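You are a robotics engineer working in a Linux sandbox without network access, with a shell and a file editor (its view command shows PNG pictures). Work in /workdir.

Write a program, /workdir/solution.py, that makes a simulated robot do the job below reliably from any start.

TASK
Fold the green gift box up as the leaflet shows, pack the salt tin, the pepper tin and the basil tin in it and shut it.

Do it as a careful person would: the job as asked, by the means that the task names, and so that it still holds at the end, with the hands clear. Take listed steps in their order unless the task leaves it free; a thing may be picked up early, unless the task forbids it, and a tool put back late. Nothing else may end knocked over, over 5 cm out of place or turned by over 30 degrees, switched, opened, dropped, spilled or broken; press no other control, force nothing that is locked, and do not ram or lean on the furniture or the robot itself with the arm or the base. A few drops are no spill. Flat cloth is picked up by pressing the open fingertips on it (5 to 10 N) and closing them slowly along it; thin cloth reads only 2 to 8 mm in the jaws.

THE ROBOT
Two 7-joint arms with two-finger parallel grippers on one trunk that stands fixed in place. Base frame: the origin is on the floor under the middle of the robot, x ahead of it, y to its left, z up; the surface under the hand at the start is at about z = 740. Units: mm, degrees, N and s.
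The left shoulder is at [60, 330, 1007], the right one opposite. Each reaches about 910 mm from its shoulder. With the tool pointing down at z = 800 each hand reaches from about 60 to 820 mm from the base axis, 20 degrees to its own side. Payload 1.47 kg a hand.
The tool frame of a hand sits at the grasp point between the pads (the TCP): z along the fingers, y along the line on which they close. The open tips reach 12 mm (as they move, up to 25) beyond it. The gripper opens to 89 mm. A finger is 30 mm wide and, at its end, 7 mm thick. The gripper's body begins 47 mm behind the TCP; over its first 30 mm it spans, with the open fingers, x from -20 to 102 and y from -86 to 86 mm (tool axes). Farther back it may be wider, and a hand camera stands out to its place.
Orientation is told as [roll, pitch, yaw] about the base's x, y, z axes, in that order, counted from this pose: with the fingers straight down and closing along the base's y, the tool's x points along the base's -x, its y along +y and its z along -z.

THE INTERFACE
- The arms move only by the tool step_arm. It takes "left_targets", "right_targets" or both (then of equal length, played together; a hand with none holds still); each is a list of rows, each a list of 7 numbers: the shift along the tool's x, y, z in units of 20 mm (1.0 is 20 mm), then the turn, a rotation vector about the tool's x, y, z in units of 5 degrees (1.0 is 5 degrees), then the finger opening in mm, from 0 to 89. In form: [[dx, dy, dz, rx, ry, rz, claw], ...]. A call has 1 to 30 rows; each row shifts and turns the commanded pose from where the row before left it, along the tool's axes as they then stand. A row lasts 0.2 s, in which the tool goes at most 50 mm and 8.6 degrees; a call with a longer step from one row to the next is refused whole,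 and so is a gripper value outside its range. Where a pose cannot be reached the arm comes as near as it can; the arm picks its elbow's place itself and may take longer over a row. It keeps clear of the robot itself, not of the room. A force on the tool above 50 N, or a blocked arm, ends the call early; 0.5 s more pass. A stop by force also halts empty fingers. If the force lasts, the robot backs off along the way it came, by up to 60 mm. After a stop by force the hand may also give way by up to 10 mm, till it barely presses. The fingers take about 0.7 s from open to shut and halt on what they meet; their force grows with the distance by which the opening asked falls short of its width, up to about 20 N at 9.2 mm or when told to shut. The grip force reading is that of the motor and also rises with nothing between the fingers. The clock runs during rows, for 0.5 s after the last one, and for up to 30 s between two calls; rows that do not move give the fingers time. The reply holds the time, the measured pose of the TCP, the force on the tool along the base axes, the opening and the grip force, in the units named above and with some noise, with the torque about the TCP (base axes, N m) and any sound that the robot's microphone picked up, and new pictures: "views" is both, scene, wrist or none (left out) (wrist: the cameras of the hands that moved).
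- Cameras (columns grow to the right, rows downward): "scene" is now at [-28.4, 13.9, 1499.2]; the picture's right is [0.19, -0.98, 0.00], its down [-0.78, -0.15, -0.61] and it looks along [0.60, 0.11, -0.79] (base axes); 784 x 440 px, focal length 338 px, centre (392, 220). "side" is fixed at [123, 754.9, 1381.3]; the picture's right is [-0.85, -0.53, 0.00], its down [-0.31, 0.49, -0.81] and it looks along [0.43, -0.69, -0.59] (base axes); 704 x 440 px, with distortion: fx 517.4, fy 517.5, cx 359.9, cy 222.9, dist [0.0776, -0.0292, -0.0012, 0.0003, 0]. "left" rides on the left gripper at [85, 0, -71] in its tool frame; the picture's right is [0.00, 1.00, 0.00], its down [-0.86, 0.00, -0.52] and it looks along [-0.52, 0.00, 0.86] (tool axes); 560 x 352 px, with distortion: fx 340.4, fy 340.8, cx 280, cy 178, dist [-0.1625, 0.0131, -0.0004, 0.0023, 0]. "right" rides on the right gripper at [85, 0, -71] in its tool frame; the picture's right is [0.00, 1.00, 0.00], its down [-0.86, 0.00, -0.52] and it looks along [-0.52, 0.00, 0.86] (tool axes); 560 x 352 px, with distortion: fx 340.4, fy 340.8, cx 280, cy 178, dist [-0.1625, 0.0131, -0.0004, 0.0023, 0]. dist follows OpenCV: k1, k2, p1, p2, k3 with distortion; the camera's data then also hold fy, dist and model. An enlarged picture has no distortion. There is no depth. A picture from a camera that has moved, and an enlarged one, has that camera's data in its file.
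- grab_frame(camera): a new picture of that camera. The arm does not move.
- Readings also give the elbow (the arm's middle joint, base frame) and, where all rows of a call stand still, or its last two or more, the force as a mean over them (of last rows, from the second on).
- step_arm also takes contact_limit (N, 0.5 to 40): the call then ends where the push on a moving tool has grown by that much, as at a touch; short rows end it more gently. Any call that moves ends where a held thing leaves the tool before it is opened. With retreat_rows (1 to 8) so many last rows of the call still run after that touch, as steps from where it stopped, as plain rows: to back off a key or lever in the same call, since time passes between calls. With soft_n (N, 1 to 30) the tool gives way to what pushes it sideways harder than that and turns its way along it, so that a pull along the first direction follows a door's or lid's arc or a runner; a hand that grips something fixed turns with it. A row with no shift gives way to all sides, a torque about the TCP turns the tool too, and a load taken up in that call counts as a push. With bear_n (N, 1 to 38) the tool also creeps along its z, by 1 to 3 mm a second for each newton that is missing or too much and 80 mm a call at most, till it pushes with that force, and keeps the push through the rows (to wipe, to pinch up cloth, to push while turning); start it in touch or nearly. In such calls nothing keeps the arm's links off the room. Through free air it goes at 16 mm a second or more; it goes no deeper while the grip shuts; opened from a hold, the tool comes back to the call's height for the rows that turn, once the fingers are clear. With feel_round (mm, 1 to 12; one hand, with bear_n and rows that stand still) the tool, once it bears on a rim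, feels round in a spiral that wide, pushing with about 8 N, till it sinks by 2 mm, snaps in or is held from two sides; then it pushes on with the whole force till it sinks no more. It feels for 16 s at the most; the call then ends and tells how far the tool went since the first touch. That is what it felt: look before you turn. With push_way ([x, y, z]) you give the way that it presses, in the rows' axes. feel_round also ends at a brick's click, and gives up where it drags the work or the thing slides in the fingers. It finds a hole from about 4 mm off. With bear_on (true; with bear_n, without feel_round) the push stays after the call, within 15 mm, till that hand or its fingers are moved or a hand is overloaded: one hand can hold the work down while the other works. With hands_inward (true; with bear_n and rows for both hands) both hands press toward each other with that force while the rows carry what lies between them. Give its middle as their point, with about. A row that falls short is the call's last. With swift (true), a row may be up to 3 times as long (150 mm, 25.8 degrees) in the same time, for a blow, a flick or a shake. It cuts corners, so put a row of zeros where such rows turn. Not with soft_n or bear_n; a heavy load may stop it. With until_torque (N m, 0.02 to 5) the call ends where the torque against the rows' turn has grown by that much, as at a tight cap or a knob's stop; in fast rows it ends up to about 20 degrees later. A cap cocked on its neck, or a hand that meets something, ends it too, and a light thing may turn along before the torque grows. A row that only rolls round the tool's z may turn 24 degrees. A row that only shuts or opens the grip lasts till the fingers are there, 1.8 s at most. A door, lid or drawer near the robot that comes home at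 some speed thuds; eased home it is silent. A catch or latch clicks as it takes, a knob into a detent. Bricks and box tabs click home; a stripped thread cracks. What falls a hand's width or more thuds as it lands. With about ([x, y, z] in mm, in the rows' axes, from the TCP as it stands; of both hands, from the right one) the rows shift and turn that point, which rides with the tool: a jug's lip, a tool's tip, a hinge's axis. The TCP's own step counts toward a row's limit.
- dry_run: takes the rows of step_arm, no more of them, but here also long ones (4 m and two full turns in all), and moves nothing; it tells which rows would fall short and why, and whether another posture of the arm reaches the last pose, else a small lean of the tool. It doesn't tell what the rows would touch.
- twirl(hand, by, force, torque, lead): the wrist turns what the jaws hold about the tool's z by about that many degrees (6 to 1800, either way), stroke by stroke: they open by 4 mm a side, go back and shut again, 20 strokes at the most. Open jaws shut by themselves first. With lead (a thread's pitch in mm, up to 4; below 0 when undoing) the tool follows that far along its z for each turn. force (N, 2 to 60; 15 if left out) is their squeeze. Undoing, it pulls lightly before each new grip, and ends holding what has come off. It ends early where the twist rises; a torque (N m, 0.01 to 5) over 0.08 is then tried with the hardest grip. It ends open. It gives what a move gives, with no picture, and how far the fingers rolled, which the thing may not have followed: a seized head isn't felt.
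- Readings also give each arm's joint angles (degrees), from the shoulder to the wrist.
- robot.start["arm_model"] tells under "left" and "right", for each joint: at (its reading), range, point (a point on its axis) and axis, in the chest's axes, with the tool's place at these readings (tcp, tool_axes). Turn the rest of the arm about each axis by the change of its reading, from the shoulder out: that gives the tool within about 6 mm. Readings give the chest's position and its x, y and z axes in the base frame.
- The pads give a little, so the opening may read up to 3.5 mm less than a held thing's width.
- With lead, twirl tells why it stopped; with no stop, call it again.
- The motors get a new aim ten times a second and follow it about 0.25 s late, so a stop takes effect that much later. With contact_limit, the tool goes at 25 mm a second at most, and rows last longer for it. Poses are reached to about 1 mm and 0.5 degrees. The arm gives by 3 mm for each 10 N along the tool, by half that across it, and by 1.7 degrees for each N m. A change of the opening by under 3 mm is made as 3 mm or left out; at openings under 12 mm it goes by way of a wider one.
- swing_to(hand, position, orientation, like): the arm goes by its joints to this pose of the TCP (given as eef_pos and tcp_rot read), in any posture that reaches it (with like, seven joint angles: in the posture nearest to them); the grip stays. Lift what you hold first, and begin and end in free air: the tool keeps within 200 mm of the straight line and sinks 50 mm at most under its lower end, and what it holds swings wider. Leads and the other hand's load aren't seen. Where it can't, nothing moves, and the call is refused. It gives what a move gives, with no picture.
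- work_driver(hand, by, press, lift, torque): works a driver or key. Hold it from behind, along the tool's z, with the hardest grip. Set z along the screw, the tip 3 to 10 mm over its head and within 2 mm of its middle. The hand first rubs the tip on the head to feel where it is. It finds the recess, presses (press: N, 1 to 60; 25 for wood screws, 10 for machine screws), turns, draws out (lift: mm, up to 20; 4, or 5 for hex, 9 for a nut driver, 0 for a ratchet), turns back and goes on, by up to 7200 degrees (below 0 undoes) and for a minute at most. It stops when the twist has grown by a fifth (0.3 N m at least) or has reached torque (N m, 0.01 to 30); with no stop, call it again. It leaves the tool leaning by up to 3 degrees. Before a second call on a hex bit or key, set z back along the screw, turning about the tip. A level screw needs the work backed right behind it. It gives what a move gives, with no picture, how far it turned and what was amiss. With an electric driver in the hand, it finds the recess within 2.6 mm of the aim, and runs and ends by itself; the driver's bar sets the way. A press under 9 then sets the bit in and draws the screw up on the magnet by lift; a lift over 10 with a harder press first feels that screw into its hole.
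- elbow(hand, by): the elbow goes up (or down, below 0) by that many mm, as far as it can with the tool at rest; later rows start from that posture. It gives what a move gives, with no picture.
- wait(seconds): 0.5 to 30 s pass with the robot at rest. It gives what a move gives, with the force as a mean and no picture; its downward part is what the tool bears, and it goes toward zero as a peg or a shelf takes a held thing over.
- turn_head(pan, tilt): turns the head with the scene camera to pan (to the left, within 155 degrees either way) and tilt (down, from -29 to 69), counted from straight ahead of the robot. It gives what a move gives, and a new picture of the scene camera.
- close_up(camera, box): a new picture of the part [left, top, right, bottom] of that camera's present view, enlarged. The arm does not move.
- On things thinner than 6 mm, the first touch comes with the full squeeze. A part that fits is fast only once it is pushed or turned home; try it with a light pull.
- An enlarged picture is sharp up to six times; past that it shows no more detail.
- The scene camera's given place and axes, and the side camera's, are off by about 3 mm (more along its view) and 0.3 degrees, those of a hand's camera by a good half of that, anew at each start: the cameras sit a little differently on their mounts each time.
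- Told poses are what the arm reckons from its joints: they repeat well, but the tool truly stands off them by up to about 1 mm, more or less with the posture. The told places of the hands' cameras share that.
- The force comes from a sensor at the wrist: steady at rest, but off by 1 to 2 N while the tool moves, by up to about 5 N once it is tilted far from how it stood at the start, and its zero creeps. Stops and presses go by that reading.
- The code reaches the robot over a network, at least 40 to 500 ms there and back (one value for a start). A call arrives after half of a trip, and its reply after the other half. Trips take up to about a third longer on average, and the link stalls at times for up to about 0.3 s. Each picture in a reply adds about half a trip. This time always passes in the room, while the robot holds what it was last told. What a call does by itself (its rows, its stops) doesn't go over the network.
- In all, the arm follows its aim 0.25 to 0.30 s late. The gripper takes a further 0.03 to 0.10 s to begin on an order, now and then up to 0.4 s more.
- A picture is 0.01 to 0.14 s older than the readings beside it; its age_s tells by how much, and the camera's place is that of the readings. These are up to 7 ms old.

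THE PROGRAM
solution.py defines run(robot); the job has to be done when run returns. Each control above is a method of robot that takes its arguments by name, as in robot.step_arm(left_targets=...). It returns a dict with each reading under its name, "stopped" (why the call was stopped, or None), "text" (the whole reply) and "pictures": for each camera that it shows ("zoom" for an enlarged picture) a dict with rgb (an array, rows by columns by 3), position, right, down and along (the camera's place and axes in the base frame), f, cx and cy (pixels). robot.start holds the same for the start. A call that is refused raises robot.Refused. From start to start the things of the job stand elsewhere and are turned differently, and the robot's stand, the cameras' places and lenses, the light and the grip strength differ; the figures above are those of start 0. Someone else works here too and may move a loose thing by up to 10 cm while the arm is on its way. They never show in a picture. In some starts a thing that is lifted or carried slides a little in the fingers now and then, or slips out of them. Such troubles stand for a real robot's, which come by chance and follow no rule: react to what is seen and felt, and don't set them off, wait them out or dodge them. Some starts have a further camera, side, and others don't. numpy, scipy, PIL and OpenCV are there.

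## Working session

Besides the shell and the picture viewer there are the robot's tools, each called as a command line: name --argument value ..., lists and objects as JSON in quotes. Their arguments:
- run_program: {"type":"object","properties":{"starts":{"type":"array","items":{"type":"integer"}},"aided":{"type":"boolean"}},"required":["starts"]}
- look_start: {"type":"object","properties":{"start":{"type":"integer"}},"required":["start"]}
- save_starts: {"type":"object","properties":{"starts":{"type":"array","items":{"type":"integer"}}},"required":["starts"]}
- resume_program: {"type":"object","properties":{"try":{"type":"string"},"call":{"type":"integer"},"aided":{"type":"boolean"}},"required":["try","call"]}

Start 0 reads:
time_s: 0.0
left_eef_pos: [432.6, 164.6, 1054.1]
left_tcp_rot: [0.0, 0.0, 0.1]
left_wrist_force: [0.0, 0.0, 0.0]
left_ft_torque: [0.0, 0.0, 0.0]
left_finger_gap: 88.9
left_gripper_force: 0.1
left_joint angles: [39.8, -14.3, -14.0, 117.1, -3.5, 76.9, -152.8]
left_elbow: [50.1, 354.9, 1302.9]
right_eef_pos: [420.1, -194.6, 1037.2]
right_tcp_rot: [0.0, 0.3, 0.0]
right_wrist_force: [0.0, 0.0, 0.0]
right_ft_torque: [0.0, 0.0, 0.0]
right_finger_gap: 88.9
right_gripper_force: 0.1
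right_joint angles: [80.8, -30.1, -48.4, 122.7, -22.2, 79.4, -139.1]
right_elbow: [80.0, -451.0, 1278.1]
chest position: [-0.0, 0.1, 1006.9]
chest axes: [[1.0, 0.0004, 0.0], [-0.0004, 1.0, 0.0], [0.0, 0.0, 1.0]]
head pan, tilt: [10.7, 52.2]
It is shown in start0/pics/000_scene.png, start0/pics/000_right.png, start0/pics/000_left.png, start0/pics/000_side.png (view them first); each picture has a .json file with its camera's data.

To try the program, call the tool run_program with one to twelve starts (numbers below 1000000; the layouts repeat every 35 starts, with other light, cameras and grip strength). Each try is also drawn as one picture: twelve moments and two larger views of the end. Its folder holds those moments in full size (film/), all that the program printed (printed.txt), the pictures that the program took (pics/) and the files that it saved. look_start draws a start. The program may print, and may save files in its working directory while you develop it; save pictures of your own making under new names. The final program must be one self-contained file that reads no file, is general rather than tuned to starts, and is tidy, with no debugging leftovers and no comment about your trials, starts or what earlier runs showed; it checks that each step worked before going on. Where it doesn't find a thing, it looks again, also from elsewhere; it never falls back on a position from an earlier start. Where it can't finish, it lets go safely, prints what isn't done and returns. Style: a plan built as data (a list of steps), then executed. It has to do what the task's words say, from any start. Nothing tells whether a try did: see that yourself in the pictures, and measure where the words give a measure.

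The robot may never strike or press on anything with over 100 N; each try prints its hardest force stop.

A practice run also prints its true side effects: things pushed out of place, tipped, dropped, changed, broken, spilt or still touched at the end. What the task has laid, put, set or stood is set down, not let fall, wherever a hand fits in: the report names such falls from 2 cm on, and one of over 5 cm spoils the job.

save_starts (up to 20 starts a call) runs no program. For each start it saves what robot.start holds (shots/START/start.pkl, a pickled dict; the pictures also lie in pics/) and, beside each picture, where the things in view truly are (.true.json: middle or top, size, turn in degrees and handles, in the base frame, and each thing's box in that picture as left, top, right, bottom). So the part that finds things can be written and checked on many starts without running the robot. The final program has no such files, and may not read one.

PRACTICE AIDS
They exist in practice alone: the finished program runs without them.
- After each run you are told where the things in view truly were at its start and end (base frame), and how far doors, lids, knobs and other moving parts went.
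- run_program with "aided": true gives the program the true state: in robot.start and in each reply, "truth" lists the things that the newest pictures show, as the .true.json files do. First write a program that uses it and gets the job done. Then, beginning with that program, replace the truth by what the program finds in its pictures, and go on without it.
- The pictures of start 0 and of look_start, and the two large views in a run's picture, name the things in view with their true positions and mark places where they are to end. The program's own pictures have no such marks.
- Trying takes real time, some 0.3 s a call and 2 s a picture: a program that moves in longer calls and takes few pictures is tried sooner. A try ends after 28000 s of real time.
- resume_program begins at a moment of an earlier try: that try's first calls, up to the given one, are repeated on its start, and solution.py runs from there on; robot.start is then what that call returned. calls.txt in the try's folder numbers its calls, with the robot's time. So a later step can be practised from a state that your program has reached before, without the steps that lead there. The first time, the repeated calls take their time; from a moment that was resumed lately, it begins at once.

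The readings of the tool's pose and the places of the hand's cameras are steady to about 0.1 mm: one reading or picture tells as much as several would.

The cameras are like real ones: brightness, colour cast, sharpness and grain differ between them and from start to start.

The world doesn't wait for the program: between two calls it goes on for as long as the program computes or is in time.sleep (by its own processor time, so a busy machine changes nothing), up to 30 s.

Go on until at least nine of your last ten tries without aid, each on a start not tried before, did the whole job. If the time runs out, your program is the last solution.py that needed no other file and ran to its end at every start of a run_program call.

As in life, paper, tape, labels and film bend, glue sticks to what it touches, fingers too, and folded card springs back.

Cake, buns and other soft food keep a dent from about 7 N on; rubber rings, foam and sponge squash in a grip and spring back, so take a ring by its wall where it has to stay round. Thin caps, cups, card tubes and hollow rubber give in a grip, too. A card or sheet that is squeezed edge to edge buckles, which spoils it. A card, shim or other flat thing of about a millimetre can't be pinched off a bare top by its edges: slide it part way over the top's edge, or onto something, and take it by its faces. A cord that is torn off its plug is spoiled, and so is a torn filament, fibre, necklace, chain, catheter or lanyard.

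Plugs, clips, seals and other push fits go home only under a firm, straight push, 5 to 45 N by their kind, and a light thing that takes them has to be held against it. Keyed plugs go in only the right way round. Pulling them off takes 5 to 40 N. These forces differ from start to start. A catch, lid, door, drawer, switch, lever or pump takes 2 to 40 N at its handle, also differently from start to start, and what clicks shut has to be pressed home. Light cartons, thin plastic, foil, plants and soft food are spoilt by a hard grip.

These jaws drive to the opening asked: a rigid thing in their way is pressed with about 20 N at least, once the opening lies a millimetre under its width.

```bash
cd /workdir; ls -laR . | head -60; nproc; free -g; python3 -V; pip list 2>/dev/null
```

```text
.:
total 16
drwxr-xr-x  4 agent agent 4096 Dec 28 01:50 .
drwxr-xr-x 22 root  root  4096 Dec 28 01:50 ..
drwxr-xr-x  2 agent agent 4096 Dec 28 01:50 pics
drwxr-xr-x  3 agent agent 4096 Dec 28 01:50 start0

./pics:
total 8
drwxr-xr-x 2 agent agent 4096 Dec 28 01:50 .
drwxr-xr-x 4 agent agent 4096 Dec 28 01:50 ..

./start0:
total 12
drwxr-xr-x 3 agent agent 4096 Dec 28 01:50 .
drwxr-xr-x 4 agent agent 4096 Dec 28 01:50 ..
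drwxr-xr-x 2 agent agent 4096 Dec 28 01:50 pics

./start0/pics:
total 1440
drwxr-xr-x 2 agent agent   4096 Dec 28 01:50 .
drwxr-xr-x 3 agent agent   4096 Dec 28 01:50 ..
-rw-r--r-- 1 agent agent    270 Jan  1  1970 000_left.json
-rw-r--r-- 1 agent agent 248738 Jan  1  1970 000_left.png
-rw-r--r-- 1 agent agent    272 Jan  1  1970 000_right.json
-rw-r--r-- 1 agent agent 292383 Jan  1  1970 000_right.png
-rw-r--r-- 1 agent agent    194 Jan  1  1970 000_scene.json
-rw-r--r-- 1 agent agent 481449 Jan  1  1970 000_scene.png
-rw-r--r-- 1 agent agent    276 Jan  1  1970 000_side.json
-rw-r--r-- 1 agent agent 417942 Jan  1  1970 000_side.png
2
               total        used        free      shared  buff/cache   available
Mem:               3           0           3           0           0           3
Swap:              0           0           0
Python 3.13.15
```

View /workdir/start0/pics/000_scene.png

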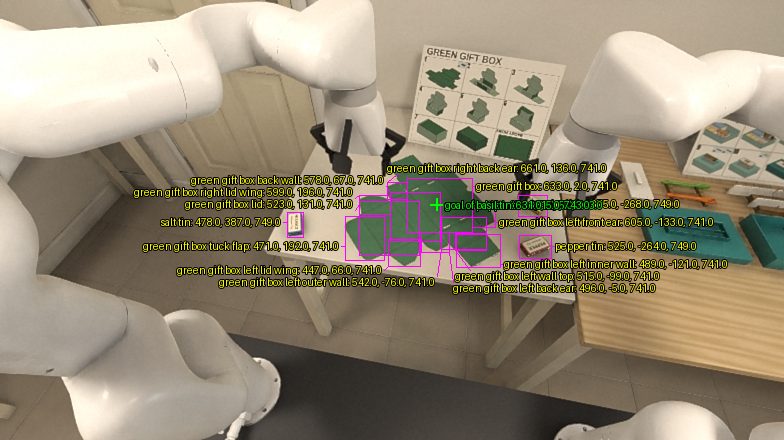

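View /workdir/start0/pics/000_side.png

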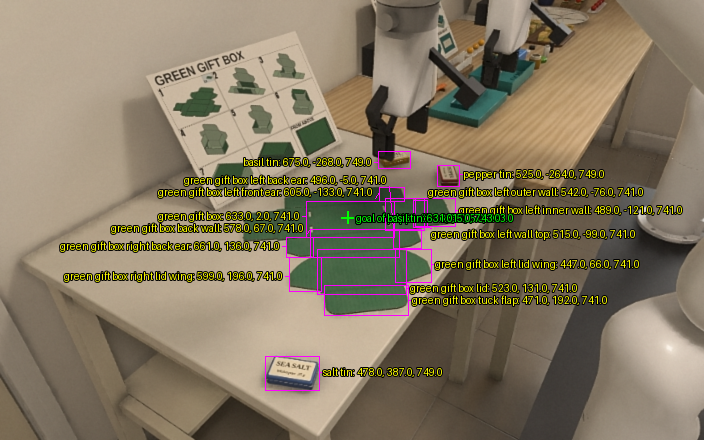

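View /workdir/start0/pics/000_left.png

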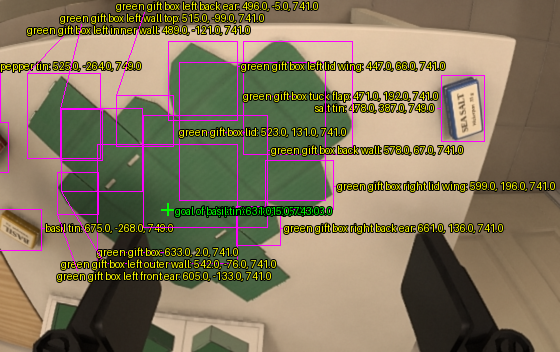

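View /workdir/start0/pics/000_right.png

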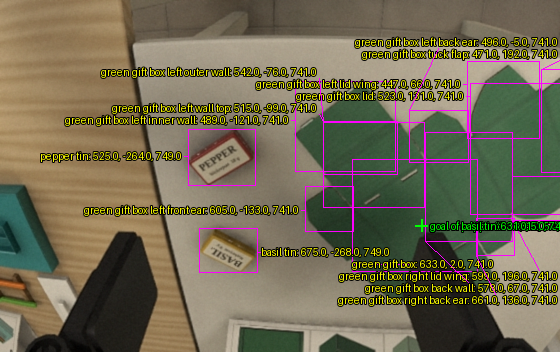

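save_starts --starts '[0,1,2,3,4,5,6,7,8,9,10,11,12,13,14,15,16,17,18,19]'

```text
shots/0: start.pkl, pics/000_scene.true.json, pics/000_right.true.json, pics/000_left.true.json, pics/000_side.true.json
shots/1: start.pkl, pics/000_scene.true.json, pics/000_right.true.json, pics/000_left.true.json, pics/000_side.true.json
shots/2: start.pkl, pics/000_scene.true.json, pics/000_right.true.json, pics/000_left.true.json, pics/000_side.true.json
shots/3: start.pkl, pics/000_scene.true.json, pics/000_right.true.json, pics/000_left.true.json, pics/000_side.true.json
shots/4: start.pkl, pics/000_scene.true.json, pics/000_right.true.json, pics/000_left.true.json, pics/000_side.true.json
shots/5: start.pkl, pics/000_scene.true.json, pics/000_right.true.json, pics/000_left.true.json, pics/000_side.true.json
shots/6: start.pkl, pics/000_scene.true.json, pics/000_right.true.json, pics/000_left.true.json, pics/000_side.true.json
shots/7: start.pkl, pics/000_scene.true.json, pics/000_right.true.json, pics/000_left.true.json, pics/000_side.true.json
shots/8: start.pkl, pics/000_scene.true.json, pics/000_right.true.json, pics/000_left.true.json, pics/000_side.true.json
shots/9: start.pkl, pics/000_scene.true.json, pics/000_right.true.json, pics/000_left.true.json, pics/000_side.true.json
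shots/10: start.pkl, pics/000_scene.true.json, pics/000_right.true.json, pics/000_left.true.json, pics/000_side.true.json
shots/11: start.pkl, pics/000_scene.true.json, pics/000_right.true.json, pics/000_left.true.json, pics/000_side.true.json
shots/12: start.pkl, pics/000_scene.true.json, pics/000_right.true.json, pics/000_left.true.json, pics/000_side.true.json
shots/13: start.pkl, pics/000_scene.true.json, pics/000_right.true.json, pics/000_left.true.json, pics/000_side.true.json
shots/14: start.pkl, pics/000_scene.true.json, pics/000_right.true.json, pics/000_left.true.json, pics/000_side.true.json
shots/15: start.pkl, pics/000_scene.true.json, pics/000_right.true.json, pics/000_left.true.json, pics/000_side.true.json
shots/16: start.pkl, pics/000_scene.true.json, pics/000_right.true.json, pics/000_left.true.json, pics/000_side.true.json
shots/17: start.pkl, pics/000_scene.true.json, pics/000_right.true.json, pics/000_left.true.json, pics/000_side.true.json
shots/18: start.pkl, pics/000_scene.true.json, pics/000_right.true.json, pics/000_left.true.json, pics/000_side.true.json
shots/19: start.pkl, pics/000_scene.true.json, pics/000_right.true.json, pics/000_left.true.json, pics/000_side.true.json
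```

```bash
cd /workdir; cat > solution.py <<'EOF'
import numpy as np
from PIL import Image
def run(robot):
    print(robot.start.keys())
    print(robot.start['text'])
    print(robot.start['arm_model'])
    print([m for m in dir(robot) if not m.startswith('_')])
    r = robot.close_up(camera='scene', box=[405,35,575,170])
    print(r['text'])
    r = robot.close_up(camera='scene', box=[415,45,495,105])
    r = robot.close_up(camera='scene', box=[485,50,570,115])
    r = robot.close_up(camera='scene', box=[410,85,495,155])
    r = robot.close_up(camera='scene', box=[480,95,565,165])
    r = robot.close_up(camera='side', box=[140,25,350,215])
    r = robot.close_up(camera='side', box=[270,160,470,330])
    r = robot.close_up(camera='left', box=[10,20,360,320])
    print(r.keys())
EOF
cat start0/pics/*.json
```

```text
{"position": [348.3, 163.9, 1125.4], "right": [-0.001, 1.0, 0.0001], "down": [0.857, 0.0009, 0.5153], "along": [0.5153, 0.0006, -0.8569], "f": 340.4, "cx": 280.0, "cy": 178.0, "fy": 340.8, "dist": [-0.1625, 0.0131, -0.0004, 0.0023, 0], "model": "radial", "age_s": 0.028}{"position": [335.5, -195.2, 1108.6], "right": [0.001, 1.0, 0.0008], "down": [0.8598, -0.0013, 0.5107], "along": [0.5107, 0.0003, -0.8598], "f": 340.4, "cx": 280.0, "cy": 178.0, "fy": 340.8, "dist": [-0.1625, 0.0131, -0.0004, 0.0023, 0], "model": "radial", "age_s": 0.033}{"position": [-28.4, 13.9, 1499.2], "right": [0.1856, -0.9826, 0.0], "down": [-0.7766, -0.1467, -0.6126], "along": [0.602, 0.1137, -0.7904], "f": 338.3, "cx": 392.0, "cy": 220.0, "age_s": 0.035}{"position": [123.0, 754.9, 1381.3], "right": [-0.8452, -0.5345, 0.0], "down": [-0.3128, 0.4946, -0.8109], "along": [0.4334, -0.6853, -0.5852], "f": 517.4, "cx": 359.9, "cy": 222.9, "fy": 517.5, "dist": [0.0776, -0.0292, -0.0012, 0.0003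, 0], "model": "radial", "age_s": 0.088}
```

run_program --starts '[0]' --aided true

```text
start 0: the program ran to its end; ended at 3 s after 8 calls; force stops 0; side effects: none; picture: runs/002_start0/film.png
truly, at the start (base frame, mm): green gift box middle [633.0, 2.0, 741.0], turned 40.0 degrees; salt tin middle [478.0, 387.0, 749.0], turned -159.0 degrees; green gift box inside top [631.0, 5.0, 743.0], turned 40.0 degrees; pepper tin middle [525.0, -264.0, 749.0], turned 123.0 degrees; basil tin middle [675.0, -268.0, 749.0], turned -125.0 degrees; green gift box left inner wall middle [489.0, -121.0, 741.0], turned to 0.0 degrees (shut 90.0, open 0.0); green gift box tuck flap middle [471.0, 192.0, 741.0], turned to -0.0 degrees (shut 90.0, open 0.0); green gift box left wall top middle [515.0, -99.0, 741.0], turned to 0.0 degrees (shut 90.0, open 0.0); green gift box lid middle [523.0, 131.0, 741.0], turned to -0.0 degrees (shut 90.0, open 0.0); green gift box left lid wing middle [447.0, 66.0, 741.0], turned to 0.0 degrees (shut 90.0, open 0.0); green gift box left outer wall middle [542.0, -76.0, 741.0], turned to -0.0 degrees (shut 90.0, open 0.0); green gift box left front ear middle [605.0, -133.0, 741.0], turned to -0.0 degrees (shut 90.0, open 0.0); green gift box right lid wing middle [599.0, 196.0, 741.0], turned to 0.0 degrees (shut 90.0, open 0.0); green gift box back wall middle [578.0, 67.0, 741.0], turned to -0.0 degrees (shut 90.0, open 0.0); green gift box left back ear middle [496.0, -5.0, 741.0], turned to 0.0 degrees (shut 90.0, open 0.0); green gift box right back ear middle [661.0, 136.0, 741.0], turned to 0.0 degrees (shut 90.0, open 0.0)
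truly, at the end (base frame, mm): green gift box middle [633.0, 2.0, 741.0], turned 40.0 degrees; salt tin middle [478.0, 387.0, 749.0], turned -159.0 degrees; green gift box inside top [631.0, 5.0, 743.0], turned 40.0 degrees; pepper tin middle [525.0, -264.0, 749.0], turned 123.0 degrees; basil tin middle [675.0, -268.0, 749.0], turned -125.0 degrees; green gift box left inner wall middle [489.0, -121.0, 741.0], turned to 0.0 degrees (shut 90.0, open 0.0); green gift box tuck flap middle [471.0, 192.0, 741.0], turned to -0.0 degrees (shut 90.0, open 0.0); green gift box left wall top middle [515.0, -99.0, 741.0], turned to 0.0 degrees (shut 90.0, open 0.0); green gift box lid middle [523.0, 131.0, 741.0], turned to -0.0 degrees (shut 90.0, open 0.0); green gift box left lid wing middle [447.0, 66.0, 741.0], turned to 0.0 degrees (shut 90.0, open 0.0); green gift box left outer wall middle [542.0, -76.0, 741.0], turned to -0.0 degrees (shut 90.0, open 0.0); green gift box left front ear middle [605.0, -133.0, 741.0], turned to -0.0 degrees (shut 90.0, open 0.0); green gift box right lid wing middle [599.0, 196.0, 741.0], turned to 0.0 degrees (shut 90.0, open 0.0); green gift box back wall middle [578.0, 67.0, 741.0], turned to -0.0 degrees (shut 90.0, open 0.0); green gift box left back ear middle [496.0, -5.0, 741.0], turned to 0.0 degrees (shut 90.0, open 0.0); green gift box right back ear middle [661.0, 136.0, 741.0], turned to 0.0 degrees (shut 90.0, open 0.0)
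truly, parts that move: green gift box left inner wall turns from 90 (shut) to 0 (open) degrees: 0 at the start, 0 to 0 on the way, 0 at the end; green gift box tuck flap turns from 90 (shut) to 0 (open) degrees: -0 at the start, -0 to -0 on the way, -0 at the end; green gift box left wall top turns from 90 (shut) to 0 (open) degrees: 0 at the start, 0 to 0 on the way, 0 at the end; green gift box lid turns from 90 (shut) to 0 (open) degrees: -0 at the start, -0 to -0 on the way, -0 at the end; green gift box left lid wing turns from 90 (shut) to 0 (open) degrees: 0 at the start, 0 to 0 on the way, 0 at the end; green gift box left outer wall turns from 90 (shut) to 0 (open) degrees: -0 at the start, -0 to -0 on the way, -0 at the end; green gift box left front ear turns from 90 (shut) to 0 (open) degrees: -0 at the start, -0 to -0 on the way, -0 at the end; green gift box right lid wing turns from 90 (shut) to 0 (open) degrees: 0 at the start, 0 to 0 on the way, 0 at the end
ue', 'right_finger_gap', 'right_gripper_force', 'right_joint angles', 'right_elbow', 'chest position', 'chest axes', 'head pan, tilt', 'truth', 'pictures', 'arm_model'])
time_s: 0.0
left_eef_pos: [432.6, 164.6, 1054.1]
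left_tcp_rot: [0.0, 0.0, 0.1]
left_wrist_force: [0.0, 0.0, 0.0]
left_ft_torque: [0.0, 0.0, 0.0]
left_finger_gap: 88.9
left_gripper_force: 0.1
left_joint angles: [39.8, -14.3, -14.0, 117.1, -3.5, 76.9, -152.8]
left_elbow: [50.1, 354.9, 1302.9]
right_eef_pos: [420.1, -194.6, 1037.2]
right_tcp_rot: [0.0, 0.3, 0.0]
right_wrist_force: [0.0, 0.0, 0.0]
right_ft_torque: [0.0, 0.0, 0.0]
right_finger_gap: 88.9
right_gripper_force: 0.1
right_joint angles: [80.8, -30.1, -48.4, 122.7, -22.2, 79.4, -139.1]
right_elbow: [80.0, -451.0, 1278.1]
chest position: [-0.0, 0.1, 1006.9]
chest axes: [[1.0, 0.0004, 0.0], [-0.0004, 1.0, 0.0], [0.0, 0.0, 1.0]]
head pan, tilt: [10.7, 52.2]
{'left': {'at': [39.84, -14.32, -14.0, 117.08, -3.51, 76.87, -152.84], 'range': [[-175.0, 175.0], [-116.0, 118.0], [-175.0, 175.0], [-3.0, 181.0], [-175.0, 175.0], [-95.0, 178.0], [-175.0, 175.0]], 'point': [[60.0, 330.0, 0.0], [60.0, 330.0, 0.0], [4.4, 376.4, 283.9], [50.4, 354.6, 296.5], [365.2, 199.1, 293.9], [365.2, 199.1, 293.9], [432.9, 164.5, 196.9]], 'axis': [[0.0, 0.0, -1.0], [0.6407, 0.7678, 0.0], [0.1899, -0.1584, -0.9689], [0.4417, 0.8952, -0.0598], [-0.8672, 0.443, 0.2274], [0.4549, 0.8905, -0.0001], [0.0002, 0.0, 1.0]], 'slides': [False, False, False, False, False, False, False], 'tcp': [432.9, 164.5, 47.1], 'tool_axes': [[-1.0, -0.0018, 0.0002], [-0.0018, 1.0, 0.0], [-0.0002, 0.0, -1.0]]}, 'right': {'at': [80.82, -30.08, -48.44, 122.65, -22.21, 79.45, -139.11], 'range': [[-175.0, 175.0], [-116.0, 118.0], [-175.0, 175.0], [-3.0, 181.0], [-175.0, 175.0], [-95.0, 178.0], [-175.0, 175.0]], 'point': [[60.0, -330.0, 0.0], [60.0, -330.0, 0.0], [36.6, -475.0, 253.5], [80.2, -451.5, 271.0], [363.9, -244.6, 277.4], [363.9, -244.6, 277.4], [420.8, -194.8, 180.1]], 'axis': [[0.0, 0.0, 1.0], [-0.9872, 0.1596, 0.0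], [-0.08, -0.4948, 0.8653], [-0.5516, 0.745, 0.375], [0.7422, 0.6436, -0.1869], [-0.6546, 0.756, 0.004], [-0.0055, 0.0006, -1.0]], 'slides': [False, False, False, False, False, False, False], 'tcp': [419.9, -194.8, 30.3], 'tool_axes': [[-1.0, 0.0001, 0.0055], [0.0001, 1.0, 0.0006], [-0.0055, 0.0006, -1.0]]}}
['Refused', 'start']
3.26 times; it has an f, cx and cy of its own
dict_keys(['stopped', 'text', '0.95 times; it has an f, cx and cy of its own', 'truth', 'pictures'])
```

```bash
cd /workdir; ls -R runs; cat runs/002_start0/calls.txt; cat shots/0/pics/000_scene.true.json; echo; cat shots/0/pics/000_left.true.json
```

```text
runs:
002_start0

runs/002_start0:
calls.txt
film
film.png
pics
printed.txt
solution.py

runs/002_start0/film:
00_0s.png
01_0s.png
02_0s.png
03_0s.png
04_0s.png
05_0s.png
06_3s.png
07_3s.png
08_3s.png
09_3s.png
10_3s.png
11_3s.png

runs/002_start0/pics:
000_left.json
000_left.png
000_right.json
000_right.png
000_scene.json
000_scene.png
000_side.json
000_side.png
001_zoom.json
001_zoom.png
002_zoom.json
002_zoom.png
003_zoom.json
003_zoom.png
004_zoom.json
004_zoom.png
005_zoom.json
005_zoom.png
006_zoom.json
006_zoom.png
007_zoom.json
007_zoom.png
008_zoom.json
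008_zoom.png
1 0.2 s close_up
2 0.6 s close_up
3 1.0 s close_up
4 1.4 s close_up
5 1.7 s close_up
6 2.2 s close_up
7 2.5 s close_up
8 2.9 s close_up
{"time_s": 0.0, "things": [{"name": "green gift box", "centre": [633.0, 2.0, 741.0], "size": [176.0, 108.0, 3.0], "yaw": 40.0, "tilt": 0, "foot_top_z": [740.0, 743.0], "box": [407, 178, 472, 232]}, {"name": "salt tin", "centre": [478.0, 387.0, 749.0], "size": [70.0, 40.0, 18.0], "yaw": -159.0, "tilt": 0, "foot_top_z": [740.0, 758.0], "box": [287, 212, 303, 237]}, {"name": "green gift box inside", "top": [631.0, 5.0, 743.0], "size": [132.0, 81.0], "yaw": 40.0}, {"name": "pepper tin", "centre": [525.0, -264.0, 749.0], "size": [70.0, 40.0, 18.0], "yaw": 123.0, "tilt": 0, "foot_top_z": [740.0, 758.0], "box": [519, 235, 551, 258]}, {"name": "basil tin", "centre": [675.0, -268.0, 749.0], "size": [70.0, 40.0, 18.0], "yaw": -125.0, "tilt": 0, "foot_top_z": [740.0, 758.0], "box": [518, 195, 547, 216]}, {"name": "green gift box left inner wall", "centre": [489.0, -121.0, 741.0], "handles": [[472.0, -136.0, 741.0]], "moves": "turns", "axis": [-0.65, 0.76, 0.0], "pivot": [513.0, -101.0, 741.0], "now": 0.0, "shut_open": [90.0, 0.0], "box": [456, 234, 500, 267]}, {"name": "green gift box tuck flap", "centre": [471.0, 192.0, 741.0], "handles": [[458.0, 207.0, 741.0]], "moves": "turns", "axis": [0.76, 0.65, 0.0], "pivot": [489.0, 170.0, 741.0], "now": -0.0, "shut_open": [90.0, 0.0], "box": [345, 216, 384, 260]}, {"name": "green gift box left wall top", "centre": [515.0, -99.0, 741.0], "moves": "turns", "axis": [-0.65, 0.76, 0.0], "pivot": [518.0, -97.0, 741.0], "now": 0.0, "shut_open": [90.0, 0.0], "box": [455, 233, 486, 250]}, {"name": "green gift box lid", "centre": [523.0, 131.0, 741.0], "moves": "turns", "axis": [0.76, 0.65, 0.0], "pivot":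 [557.0, 91.0, 741.0], "now": -0.0, "shut_open": [90.0, 0.0], "box": [359, 201, 419, 255]}, {"name": "green gift box left lid wing", "centre": [447.0, 66.0, 741.0], "handles": [[423.0, 59.0, 741.0]], "moves": "turns", "axis": [-0.65, 0.76, 0.0], "pivot": [466.0, 79.0, 741.0], "now": 0.0, "shut_open": [90.0, 0.0], "box": [388, 239, 420, 266]}, {"name": "green gift box left outer wall", "centre": [542.0, -76.0, 741.0], "moves": "turns", "axis": [-0.65, 0.76, 0.0], "pivot": [566.0, -56.0, 741.0], "now": -0.0, "shut_open": [90.0, 0.0], "box": [441, 217, 486, 249]}, {"name": "green gift box left front ear", "centre": [605.0, -133.0, 741.0], "handles": [[589.0, -142.0, 741.0]], "moves": "turns", "axis": [-0.65, 0.76, 0.0], "pivot": [625.0, -119.0, 741.0], "now": -0.0, "shut_open": [90.0, 0.0], "box": [472, 208, 495, 227]}, {"name": "green gift box right lid wing", "centre": [599.0, 196.0, 741.0], "handles": [[610.0, 219.0, 741.0]], "moves": "turns", "axis": [0.65, -0.76, 0.0], "pivot": [583.0, 179.0, 741.0], "now": 0.0, "shut_open": [90.0, 0.0], "box": [359, 195, 390, 214]}, {"name": "green gift box back wall", "centre": [578.0, 67.0, 741.0], "moves": "turns", "axis": [0.76, 0.65, 0.0], "pivot": [598.0, 43.0, 741.0], "now": -0.0, "shut_open": [90.0, 0.0], "box": [390, 192, 440, 241]}, {"name": "green gift box left back ear", "centre": [496.0, -5.0, 741.0], "handles": [[485.0, -20.0, 741.0]], "moves": "turns", "axis": [-0.65, 0.76, 0.0], "pivot": [513.0, 12.0, 741.0], "now": 0.0, "shut_open": [90.0, 0.0], "box": [421, 232, 449, 252]}, {"name": "green gift box right back ear", "centre": [661.0, 136.0, 741.0], "handles": [[678.0, 145.0, 741.0]], "moves": "turns", "axis": [0.65, -0.76, 0.0], "pivot": [642.0, 122.0, 741.0], "now": 0.0, "shut_open": [90.0, 0.0], "box": [387, 182, 407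, 199]}]}
{"time_s": 0.0, "things": [{"name": "green gift box", "centre": [633.0, 2.0, 741.0], "size": [176.0, 108.0, 3.0], "yaw": 40.0, "tilt": 0, "foot_top_z": [740.0, 743.0], "box": [97, 144, 237, 263]}, {"name": "salt tin", "centre": [478.0, 387.0, 749.0], "size": [70.0, 40.0, 18.0], "yaw": -159.0, "tilt": 0, "foot_top_z": [740.0, 758.0], "box": [441, 75, 484, 141]}, {"name": "green gift box inside", "top": [631.0, 5.0, 743.0], "size": [132.0, 81.0], "yaw": 40.0}, {"name": "pepper tin", "centre": [525.0, -264.0, 749.0], "size": [70.0, 40.0, 18.0], "yaw": 123.0, "tilt": 0, "foot_top_z": [740.0, 758.0], "box": [-25, 122, 8, 172]}, {"name": "basil tin", "centre": [675.0, -268.0, 749.0], "size": [70.0, 40.0, 18.0], "yaw": -125.0, "tilt": 0, "foot_top_z": [740.0, 758.0], "box": [-2, 209, 41, 250]}, {"name": "green gift box left inner wall", "centre": [489.0, -121.0, 741.0], "handles": [[472.0, -136.0, 741.0]], "moves": "turns", "axis": [-0.65, 0.76, 0.0], "pivot": [513.0, -101.0, 741.0], "now": 0.0, "shut_open": [90.0, 0.0], "box": [27, 73, 100, 158]}, {"name": "green gift box tuck flap", "centre": [471.0, 192.0, 741.0], "handles": [[458.0, 207.0, 741.0]], "moves": "turns", "axis": [0.76, 0.65, 0.0], "pivot": [489.0, 170.0, 741.0], "now": -0.0, "shut_open": [90.0, 0.0], "box": [243, 41, 352, 154]}, {"name": "green gift box left wall top", "centre": [515.0, -99.0, 741.0], "moves": "turns", "axis": [-0.65, 0.76, 0.0], "pivot": [518.0, -97.0, 741.0], "now": 0.0, "shut_open": [90.0, 0.0], "box": [60, 109, 102, 160]}, {"name": "green gift box lid", "centre": [523.0, 131.0, 741.0], "moves": "turns", "axis": [0.76, 0.65, 0.0], "pivot": [557.0, 91.0, 741.0], "now": -0.0, "shut_open": [90.0, 0.0], "box": [179, 62, 325, 200]}, {"name": "green gift box left lid wing", "centre": [447.0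, 66.0, 741.0], "handles": [[423.0, 59.0, 741.0]], "moves": "turns", "axis": [-0.65, 0.76, 0.0], "pivot": [466.0, 79.0, 741.0], "now": 0.0, "shut_open": [90.0, 0.0], "box": [168, 41, 237, 120]}, {"name": "green gift box left outer wall", "centre": [542.0, -76.0, 741.0], "moves": "turns", "axis": [-0.65, 0.76, 0.0], "pivot": [566.0, -56.0, 741.0], "now": -0.0, "shut_open": [90.0, 0.0], "box": [61, 108, 142, 191]}, {"name": "green gift box left front ear", "centre": [605.0, -133.0, 741.0], "handles": [[589.0, -142.0, 741.0]], "moves": "turns", "axis": [-0.65, 0.76, 0.0], "pivot": [625.0, -119.0, 741.0], "now": -0.0, "shut_open": [90.0, 0.0], "box": [57, 172, 98, 214]}, {"name": "green gift box right lid wing", "centre": [599.0, 196.0, 741.0], "handles": [[610.0, 219.0, 741.0]], "moves": "turns", "axis": [0.65, -0.76, 0.0], "pivot": [583.0, 179.0, 741.0], "now": 0.0, "shut_open": [90.0, 0.0], "box": [265, 160, 333, 209]}, {"name": "green gift box back wall", "centre": [578.0, 67.0, 741.0], "moves": "turns", "axis": [0.76, 0.65, 0.0], "pivot": [598.0, 43.0, 741.0], "now": -0.0, "shut_open": [90.0, 0.0], "box": [143, 115, 267, 227]}, {"name": "green gift box left back ear", "centre": [496.0, -5.0, 741.0], "handles": [[485.0, -20.0, 741.0]], "moves": "turns", "axis": [-0.65, 0.76, 0.0], "pivot": [513.0, 12.0, 741.0], "now": 0.0, "shut_open": [90.0, 0.0], "box": [116, 95, 173, 146]}, {"name": "green gift box right back ear", "centre": [661.0, 136.0, 741.0], "handles": [[678.0, 145.0, 741.0]], "moves": "turns", "axis": [0.65, -0.76, 0.0], "pivot": [642.0, 122.0, 741.0], "now": 0.0, "shut_open": [90.0, 0.0], "box": [236, 206, 280, 245]}]}
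```

View /workdir/runs/002_start0/pics/001_zoom.png

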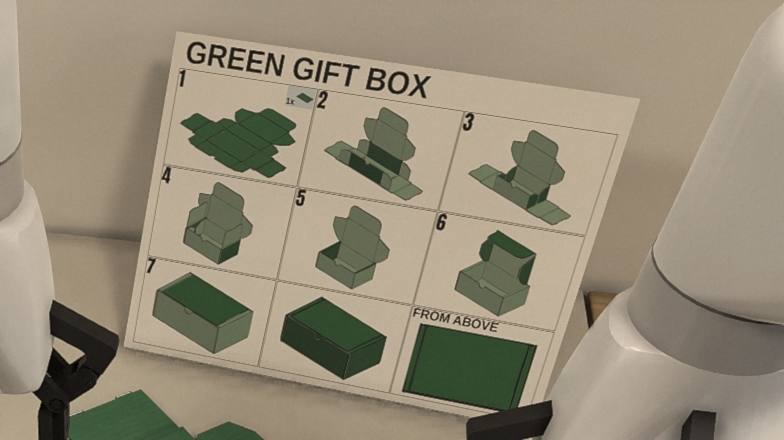

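View /workdir/runs/002_start0/pics/002_zoom.png

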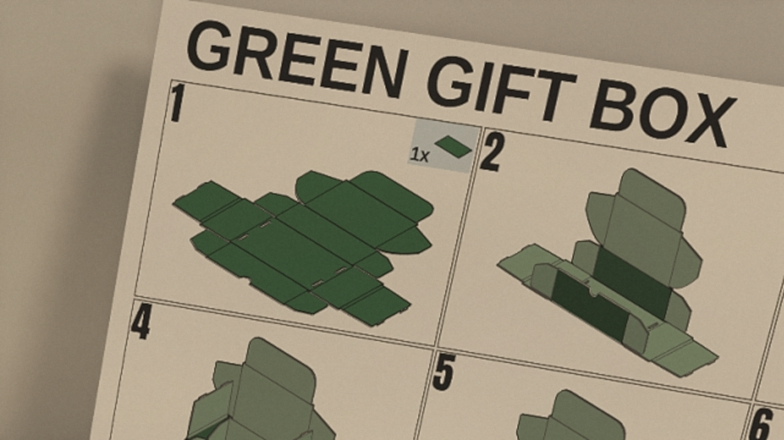

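View /workdir/runs/002_start0/pics/007_zoom.png

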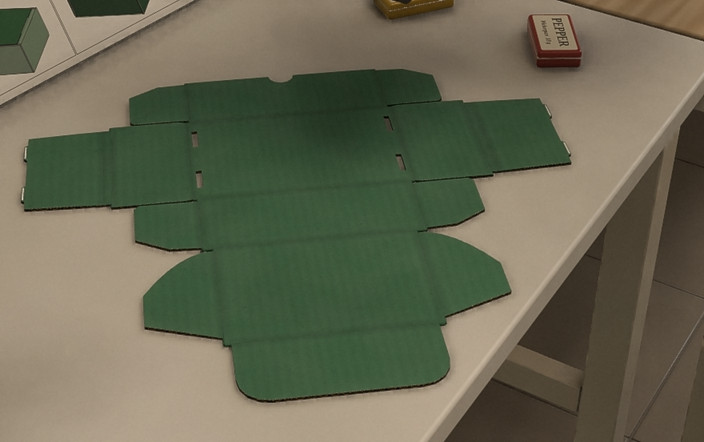

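View /workdir/runs/002_start0/pics/008_zoom.png

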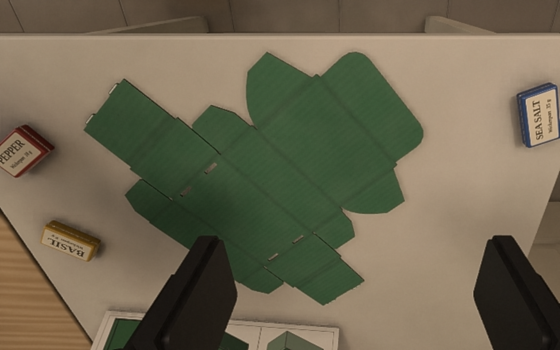

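View /workdir/runs/002_start0/film.png

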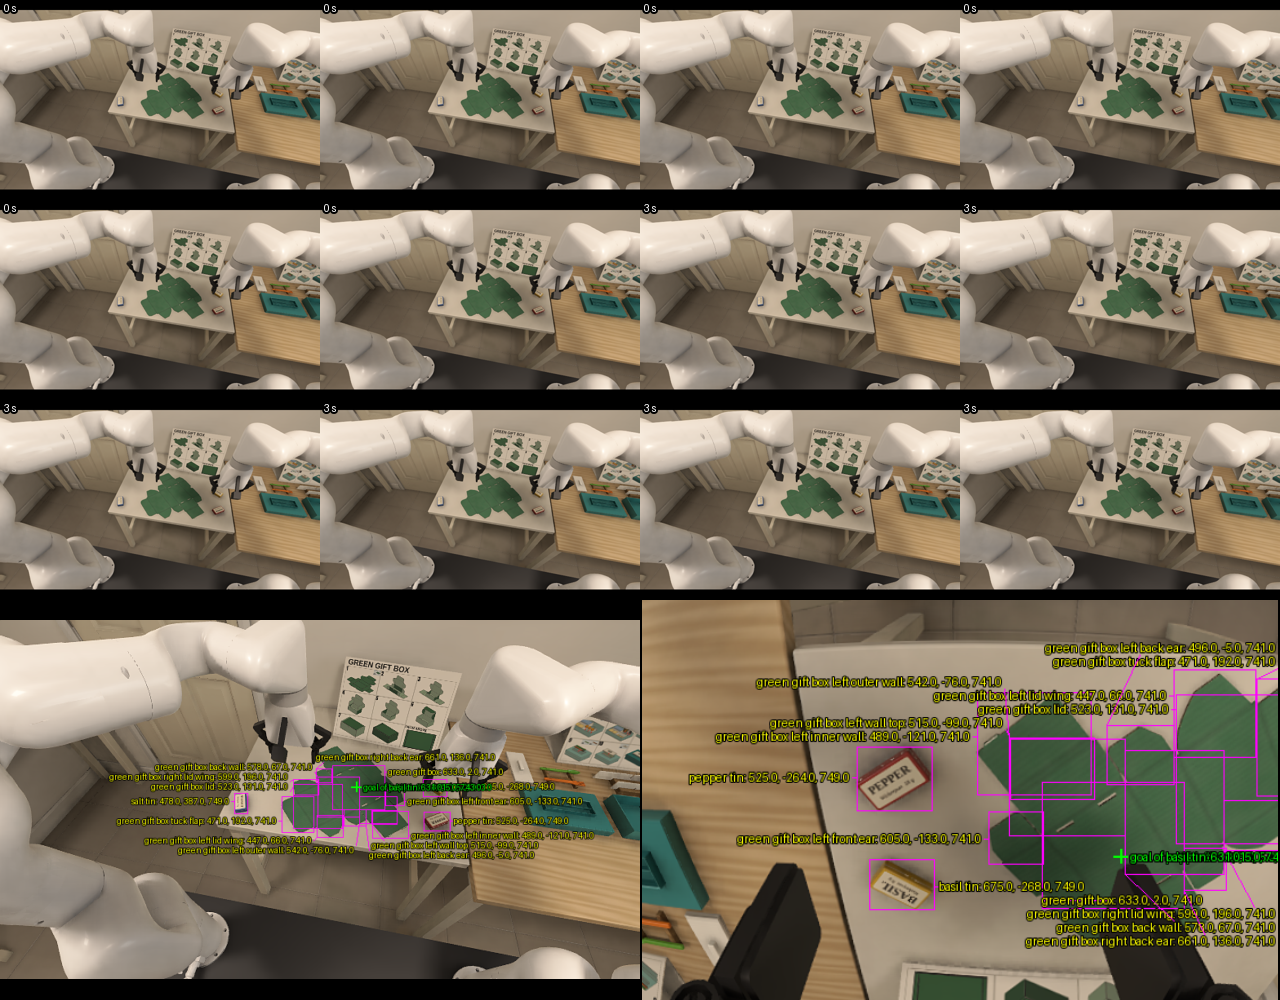

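```bash
cd /workdir; python3 - <<'EOF'
from PIL import Image
ims=[Image.open(f'runs/002_start0/pics/00{i}_zoom.png') for i in (3,4,5,6)]
W=Image.new('RGB',(1568,880))
for i,im in enumerate(ims): W.paste(im,((i%2)*784,(i//2)*440))
W.save('pics/leaf.png')
W=Image.new('RGB',(4*480,5*330))
for s in range(20):
    im=Image.open(f'shots/{s}/pics/000_scene.png').crop((180,10,660,340))
    W.paste(im,((s%4)*480,(s//4)*330))
W.save('pics/all.png')
import json
for s in range(20):
    t={}
    for c in ('scene','left','right','side'):
        try:
            for x in json.load(open(f'shots/{s}/pics/000_{c}.true.json'))['things']: t[x['name']]=x
        except Exception as e: pass
    print(s, [(k,v.get('centre'),v.get('size'),v.get('yaw')) for k,v in t.items() if 'yaw' in v and 'inside' not in k], len(t))
EOF
```

```text
0 [('green gift box', [633.0, 2.0, 741.0], [176.0, 108.0, 3.0], 40.0), ('salt tin', [478.0, 387.0, 749.0], [70.0, 40.0, 18.0], -159.0), ('pepper tin', [525.0, -264.0, 749.0], [70.0, 40.0, 18.0], 123.0), ('basil tin', [675.0, -268.0, 749.0], [70.0, 40.0, 18.0], -125.0)] 16
1 [('green gift box', [528.0, 142.0, 741.0], [176.0, 108.0, 3.0], -97.0), ('salt tin', [709.0, 337.0, 749.0], [70.0, 40.0, 18.0], -150.0), ('pepper tin', [610.0, -196.0, 749.0], [70.0, 40.0, 18.0], -70.0), ('basil tin', [698.0, -133.0, 749.0], [70.0, 40.0, 18.0], 119.0)] 16
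2 [('green gift box', [588.0, 30.0, 741.0], [176.0, 108.0, 3.0], -173.0), ('salt tin', [536.0, 240.0, 749.0], [70.0, 40.0, 18.0], -74.0), ('pepper tin', [542.0, -304.0, 749.0], [70.0, 40.0, 18.0], 0.0), ('basil tin', [553.0, -385.0, 749.0], [70.0, 40.0, 18.0], 28.0)] 16
3 [('green gift box', [604.0, 56.0, 741.0], [176.0, 108.0, 3.0], 167.0), ('salt tin', [568.0, 242.0, 749.0], [70.0, 40.0, 18.0], 45.0), ('pepper tin', [529.0, -367.0, 749.0], [70.0, 40.0, 18.0], -86.0), ('basil tin', [745.0, -308.0, 749.0], [70.0, 40.0, 18.0], 163.0)] 16
4 [('green gift box', [516.0, 43.0, 741.0], [176.0, 108.0, 3.0], -33.0), ('salt tin', [458.0, 357.0, 749.0], [70.0, 40.0, 18.0], 99.0), ('pepper tin', [570.0, -216.0, 749.0], [70.0, 40.0, 18.0], 127.0), ('basil tin', [444.0, -220.0, 749.0], [70.0, 40.0, 18.0], -122.0)] 16
5 [('green gift box', [469.0, -56.0, 741.0], [176.0, 108.0, 3.0], -101.0), ('salt tin', [376.0, 243.0, 749.0], [70.0, 40.0, 18.0], -24.0), ('pepper tin', [341.0, -255.0, 749.0], [70.0, 40.0, 18.0], 132.0), ('basil tin', [599.0, -263.0, 749.0], [70.0, 40.0, 18.0], 136.0)] 16
6 [('green gift box', [543.0, -40.0, 741.0], [176.0, 108.0, 3.0], -63.0), ('salt tin', [520.0, 290.0, 749.0], [70.0, 40.0, 18.0], -26.0), ('pepper tin', [519.0, -369.0, 749.0], [70.0, 40.0, 18.0], 157.0), ('basil tin', [774.0, -264.0, 749.0], [70.0, 40.0, 18.0], -160.0)] 16
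7 [('green gift box', [506.0, -75.0, 741.0], [176.0, 108.0, 3.0], -106.0), ('salt tin', [451.0, 314.0, 749.0], [70.0, 40.0, 18.0], 22.0), ('pepper tin', [569.0, -309.0, 749.0], [70.0, 40.0, 18.0], -62.0), ('basil tin', [741.0, -289.0, 749.0], [70.0, 40.0, 18.0], -97.0)] 16
8 [('green gift box', [535.0, -75.0, 741.0], [176.0, 108.0, 3.0], -46.0), ('salt tin', [524.0, 284.0, 749.0], [70.0, 40.0, 18.0], 92.0), ('pepper tin', [538.0, -284.0, 749.0], [70.0, 40.0, 18.0], 19.0), ('basil tin', [726.0, -303.0, 749.0], [70.0, 40.0, 18.0], 56.0)] 16
9 [('green gift box', [534.0, -63.0, 741.0], [176.0, 108.0, 3.0], -93.0), ('salt tin', [572.0, 237.0, 749.0], [70.0, 40.0, 18.0], 156.0), ('pepper tin', [464.0, -324.0, 749.0], [70.0, 40.0, 18.0], 143.0), ('basil tin', [544.0, -438.0, 749.0], [70.0, 40.0, 18.0], 162.0)] 16
10 [('green gift box', [628.0, 2.0, 741.0], [176.0, 108.0, 3.0], 54.0), ('salt tin', [501.0, 272.0, 749.0], [70.0, 40.0, 18.0], -4.0), ('pepper tin', [535.0, -314.0, 749.0], [70.0, 40.0, 18.0], 77.0), ('basil tin', [739.0, -298.0, 749.0], [70.0, 40.0, 18.0], 158.0)] 16
11 [('green gift box', [468.0, 97.0, 741.0], [176.0, 108.0, 3.0], -53.0), ('salt tin', [381.0, 329.0, 749.0], [70.0, 40.0, 18.0], -8.0), ('pepper tin', [424.0, -156.0, 749.0], [70.0, 40.0, 18.0], 138.0), ('basil tin', [457.0, -289.0, 749.0], [70.0, 40.0, 18.0], 93.0)] 16
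12 [('green gift box', [561.0, 48.0, 741.0], [176.0, 108.0, 3.0], -37.0), ('salt tin', [457.0, 231.0, 749.0], [70.0, 40.0, 18.0], -25.0), ('pepper tin', [722.0, -286.0, 749.0], [70.0, 40.0, 18.0], 45.0), ('basil tin', [455.0, -413.0, 749.0], [70.0, 40.0, 18.0], -82.0)] 16
13 [('green gift box', [541.0, -7.0, 741.0], [176.0, 108.0, 3.0], -86.0), ('salt tin', [442.0, 332.0, 749.0], [70.0, 40.0, 18.0], -103.0), ('pepper tin', [388.0, -139.0, 749.0], [70.0, 40.0, 18.0], -172.0), ('basil tin', [446.0, -287.0, 749.0], [70.0, 40.0, 18.0], -50.0)] 16
14 [('green gift box', [569.0, 35.0, 741.0], [176.0, 108.0, 3.0], -99.0), ('salt tin', [443.0, 321.0, 749.0], [70.0, 40.0, 18.0], 96.0), ('pepper tin', [631.0, -245.0, 749.0], [70.0, 40.0, 18.0], 132.0), ('basil tin', [789.0, -235.0, 749.0], [70.0, 40.0, 18.0], -109.0)] 16
15 [('green gift box', [545.0, 0.0, 741.0], [176.0, 108.0, 3.0], 145.0), ('salt tin', [592.0, 256.0, 749.0], [70.0, 40.0, 18.0], -141.0), ('pepper tin', [495.0, -321.0, 749.0], [70.0, 40.0, 18.0], 110.0), ('basil tin', [671.0, -231.0, 749.0], [70.0, 40.0, 18.0], 122.0)] 16
16 [('green gift box', [617.0, -42.0, 741.0], [176.0, 108.0, 3.0], -159.0), ('salt tin', [560.0, 167.0, 749.0], [70.0, 40.0, 18.0], 120.0), ('pepper tin', [641.0, -375.0, 749.0], [70.0, 40.0, 18.0], 2.0), ('basil tin', [465.0, -356.0, 749.0], [70.0, 40.0, 18.0], -151.0)] 15
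17 [('green gift box', [495.0, 134.0, 741.0], [176.0, 108.0, 3.0], -106.0), ('salt tin', [329.0, 372.0, 749.0], [70.0, 40.0, 18.0], -136.0), ('pepper tin', [633.0, -155.0, 749.0], [70.0, 40.0, 18.0], -141.0), ('basil tin', [359.0, -103.0, 749.0], [70.0, 40.0, 18.0], 96.0)] 15
18 [('green gift box', [473.0, -99.0, 741.0], [176.0, 108.0, 3.0], -79.0), ('salt tin', [448.0, 224.0, 749.0], [70.0, 40.0, 18.0], 63.0), ('pepper tin', [523.0, -402.0, 749.0], [70.0, 40.0, 18.0], -147.0), ('basil tin', [676.0, -296.0, 749.0], [70.0, 40.0, 18.0], 156.0)] 16
19 [('green gift box', [571.0, -133.0, 741.0], [176.0, 108.0, 3.0], 7.0), ('salt tin', [523.0, 265.0, 749.0], [70.0, 40.0, 18.0], -35.0), ('pepper tin', [410.0, -332.0, 749.0], [70.0, 40.0, 18.0], 109.0), ('basil tin', [684.0, -318.0, 749.0], [70.0, 40.0, 18.0], 131.0)] 16
```

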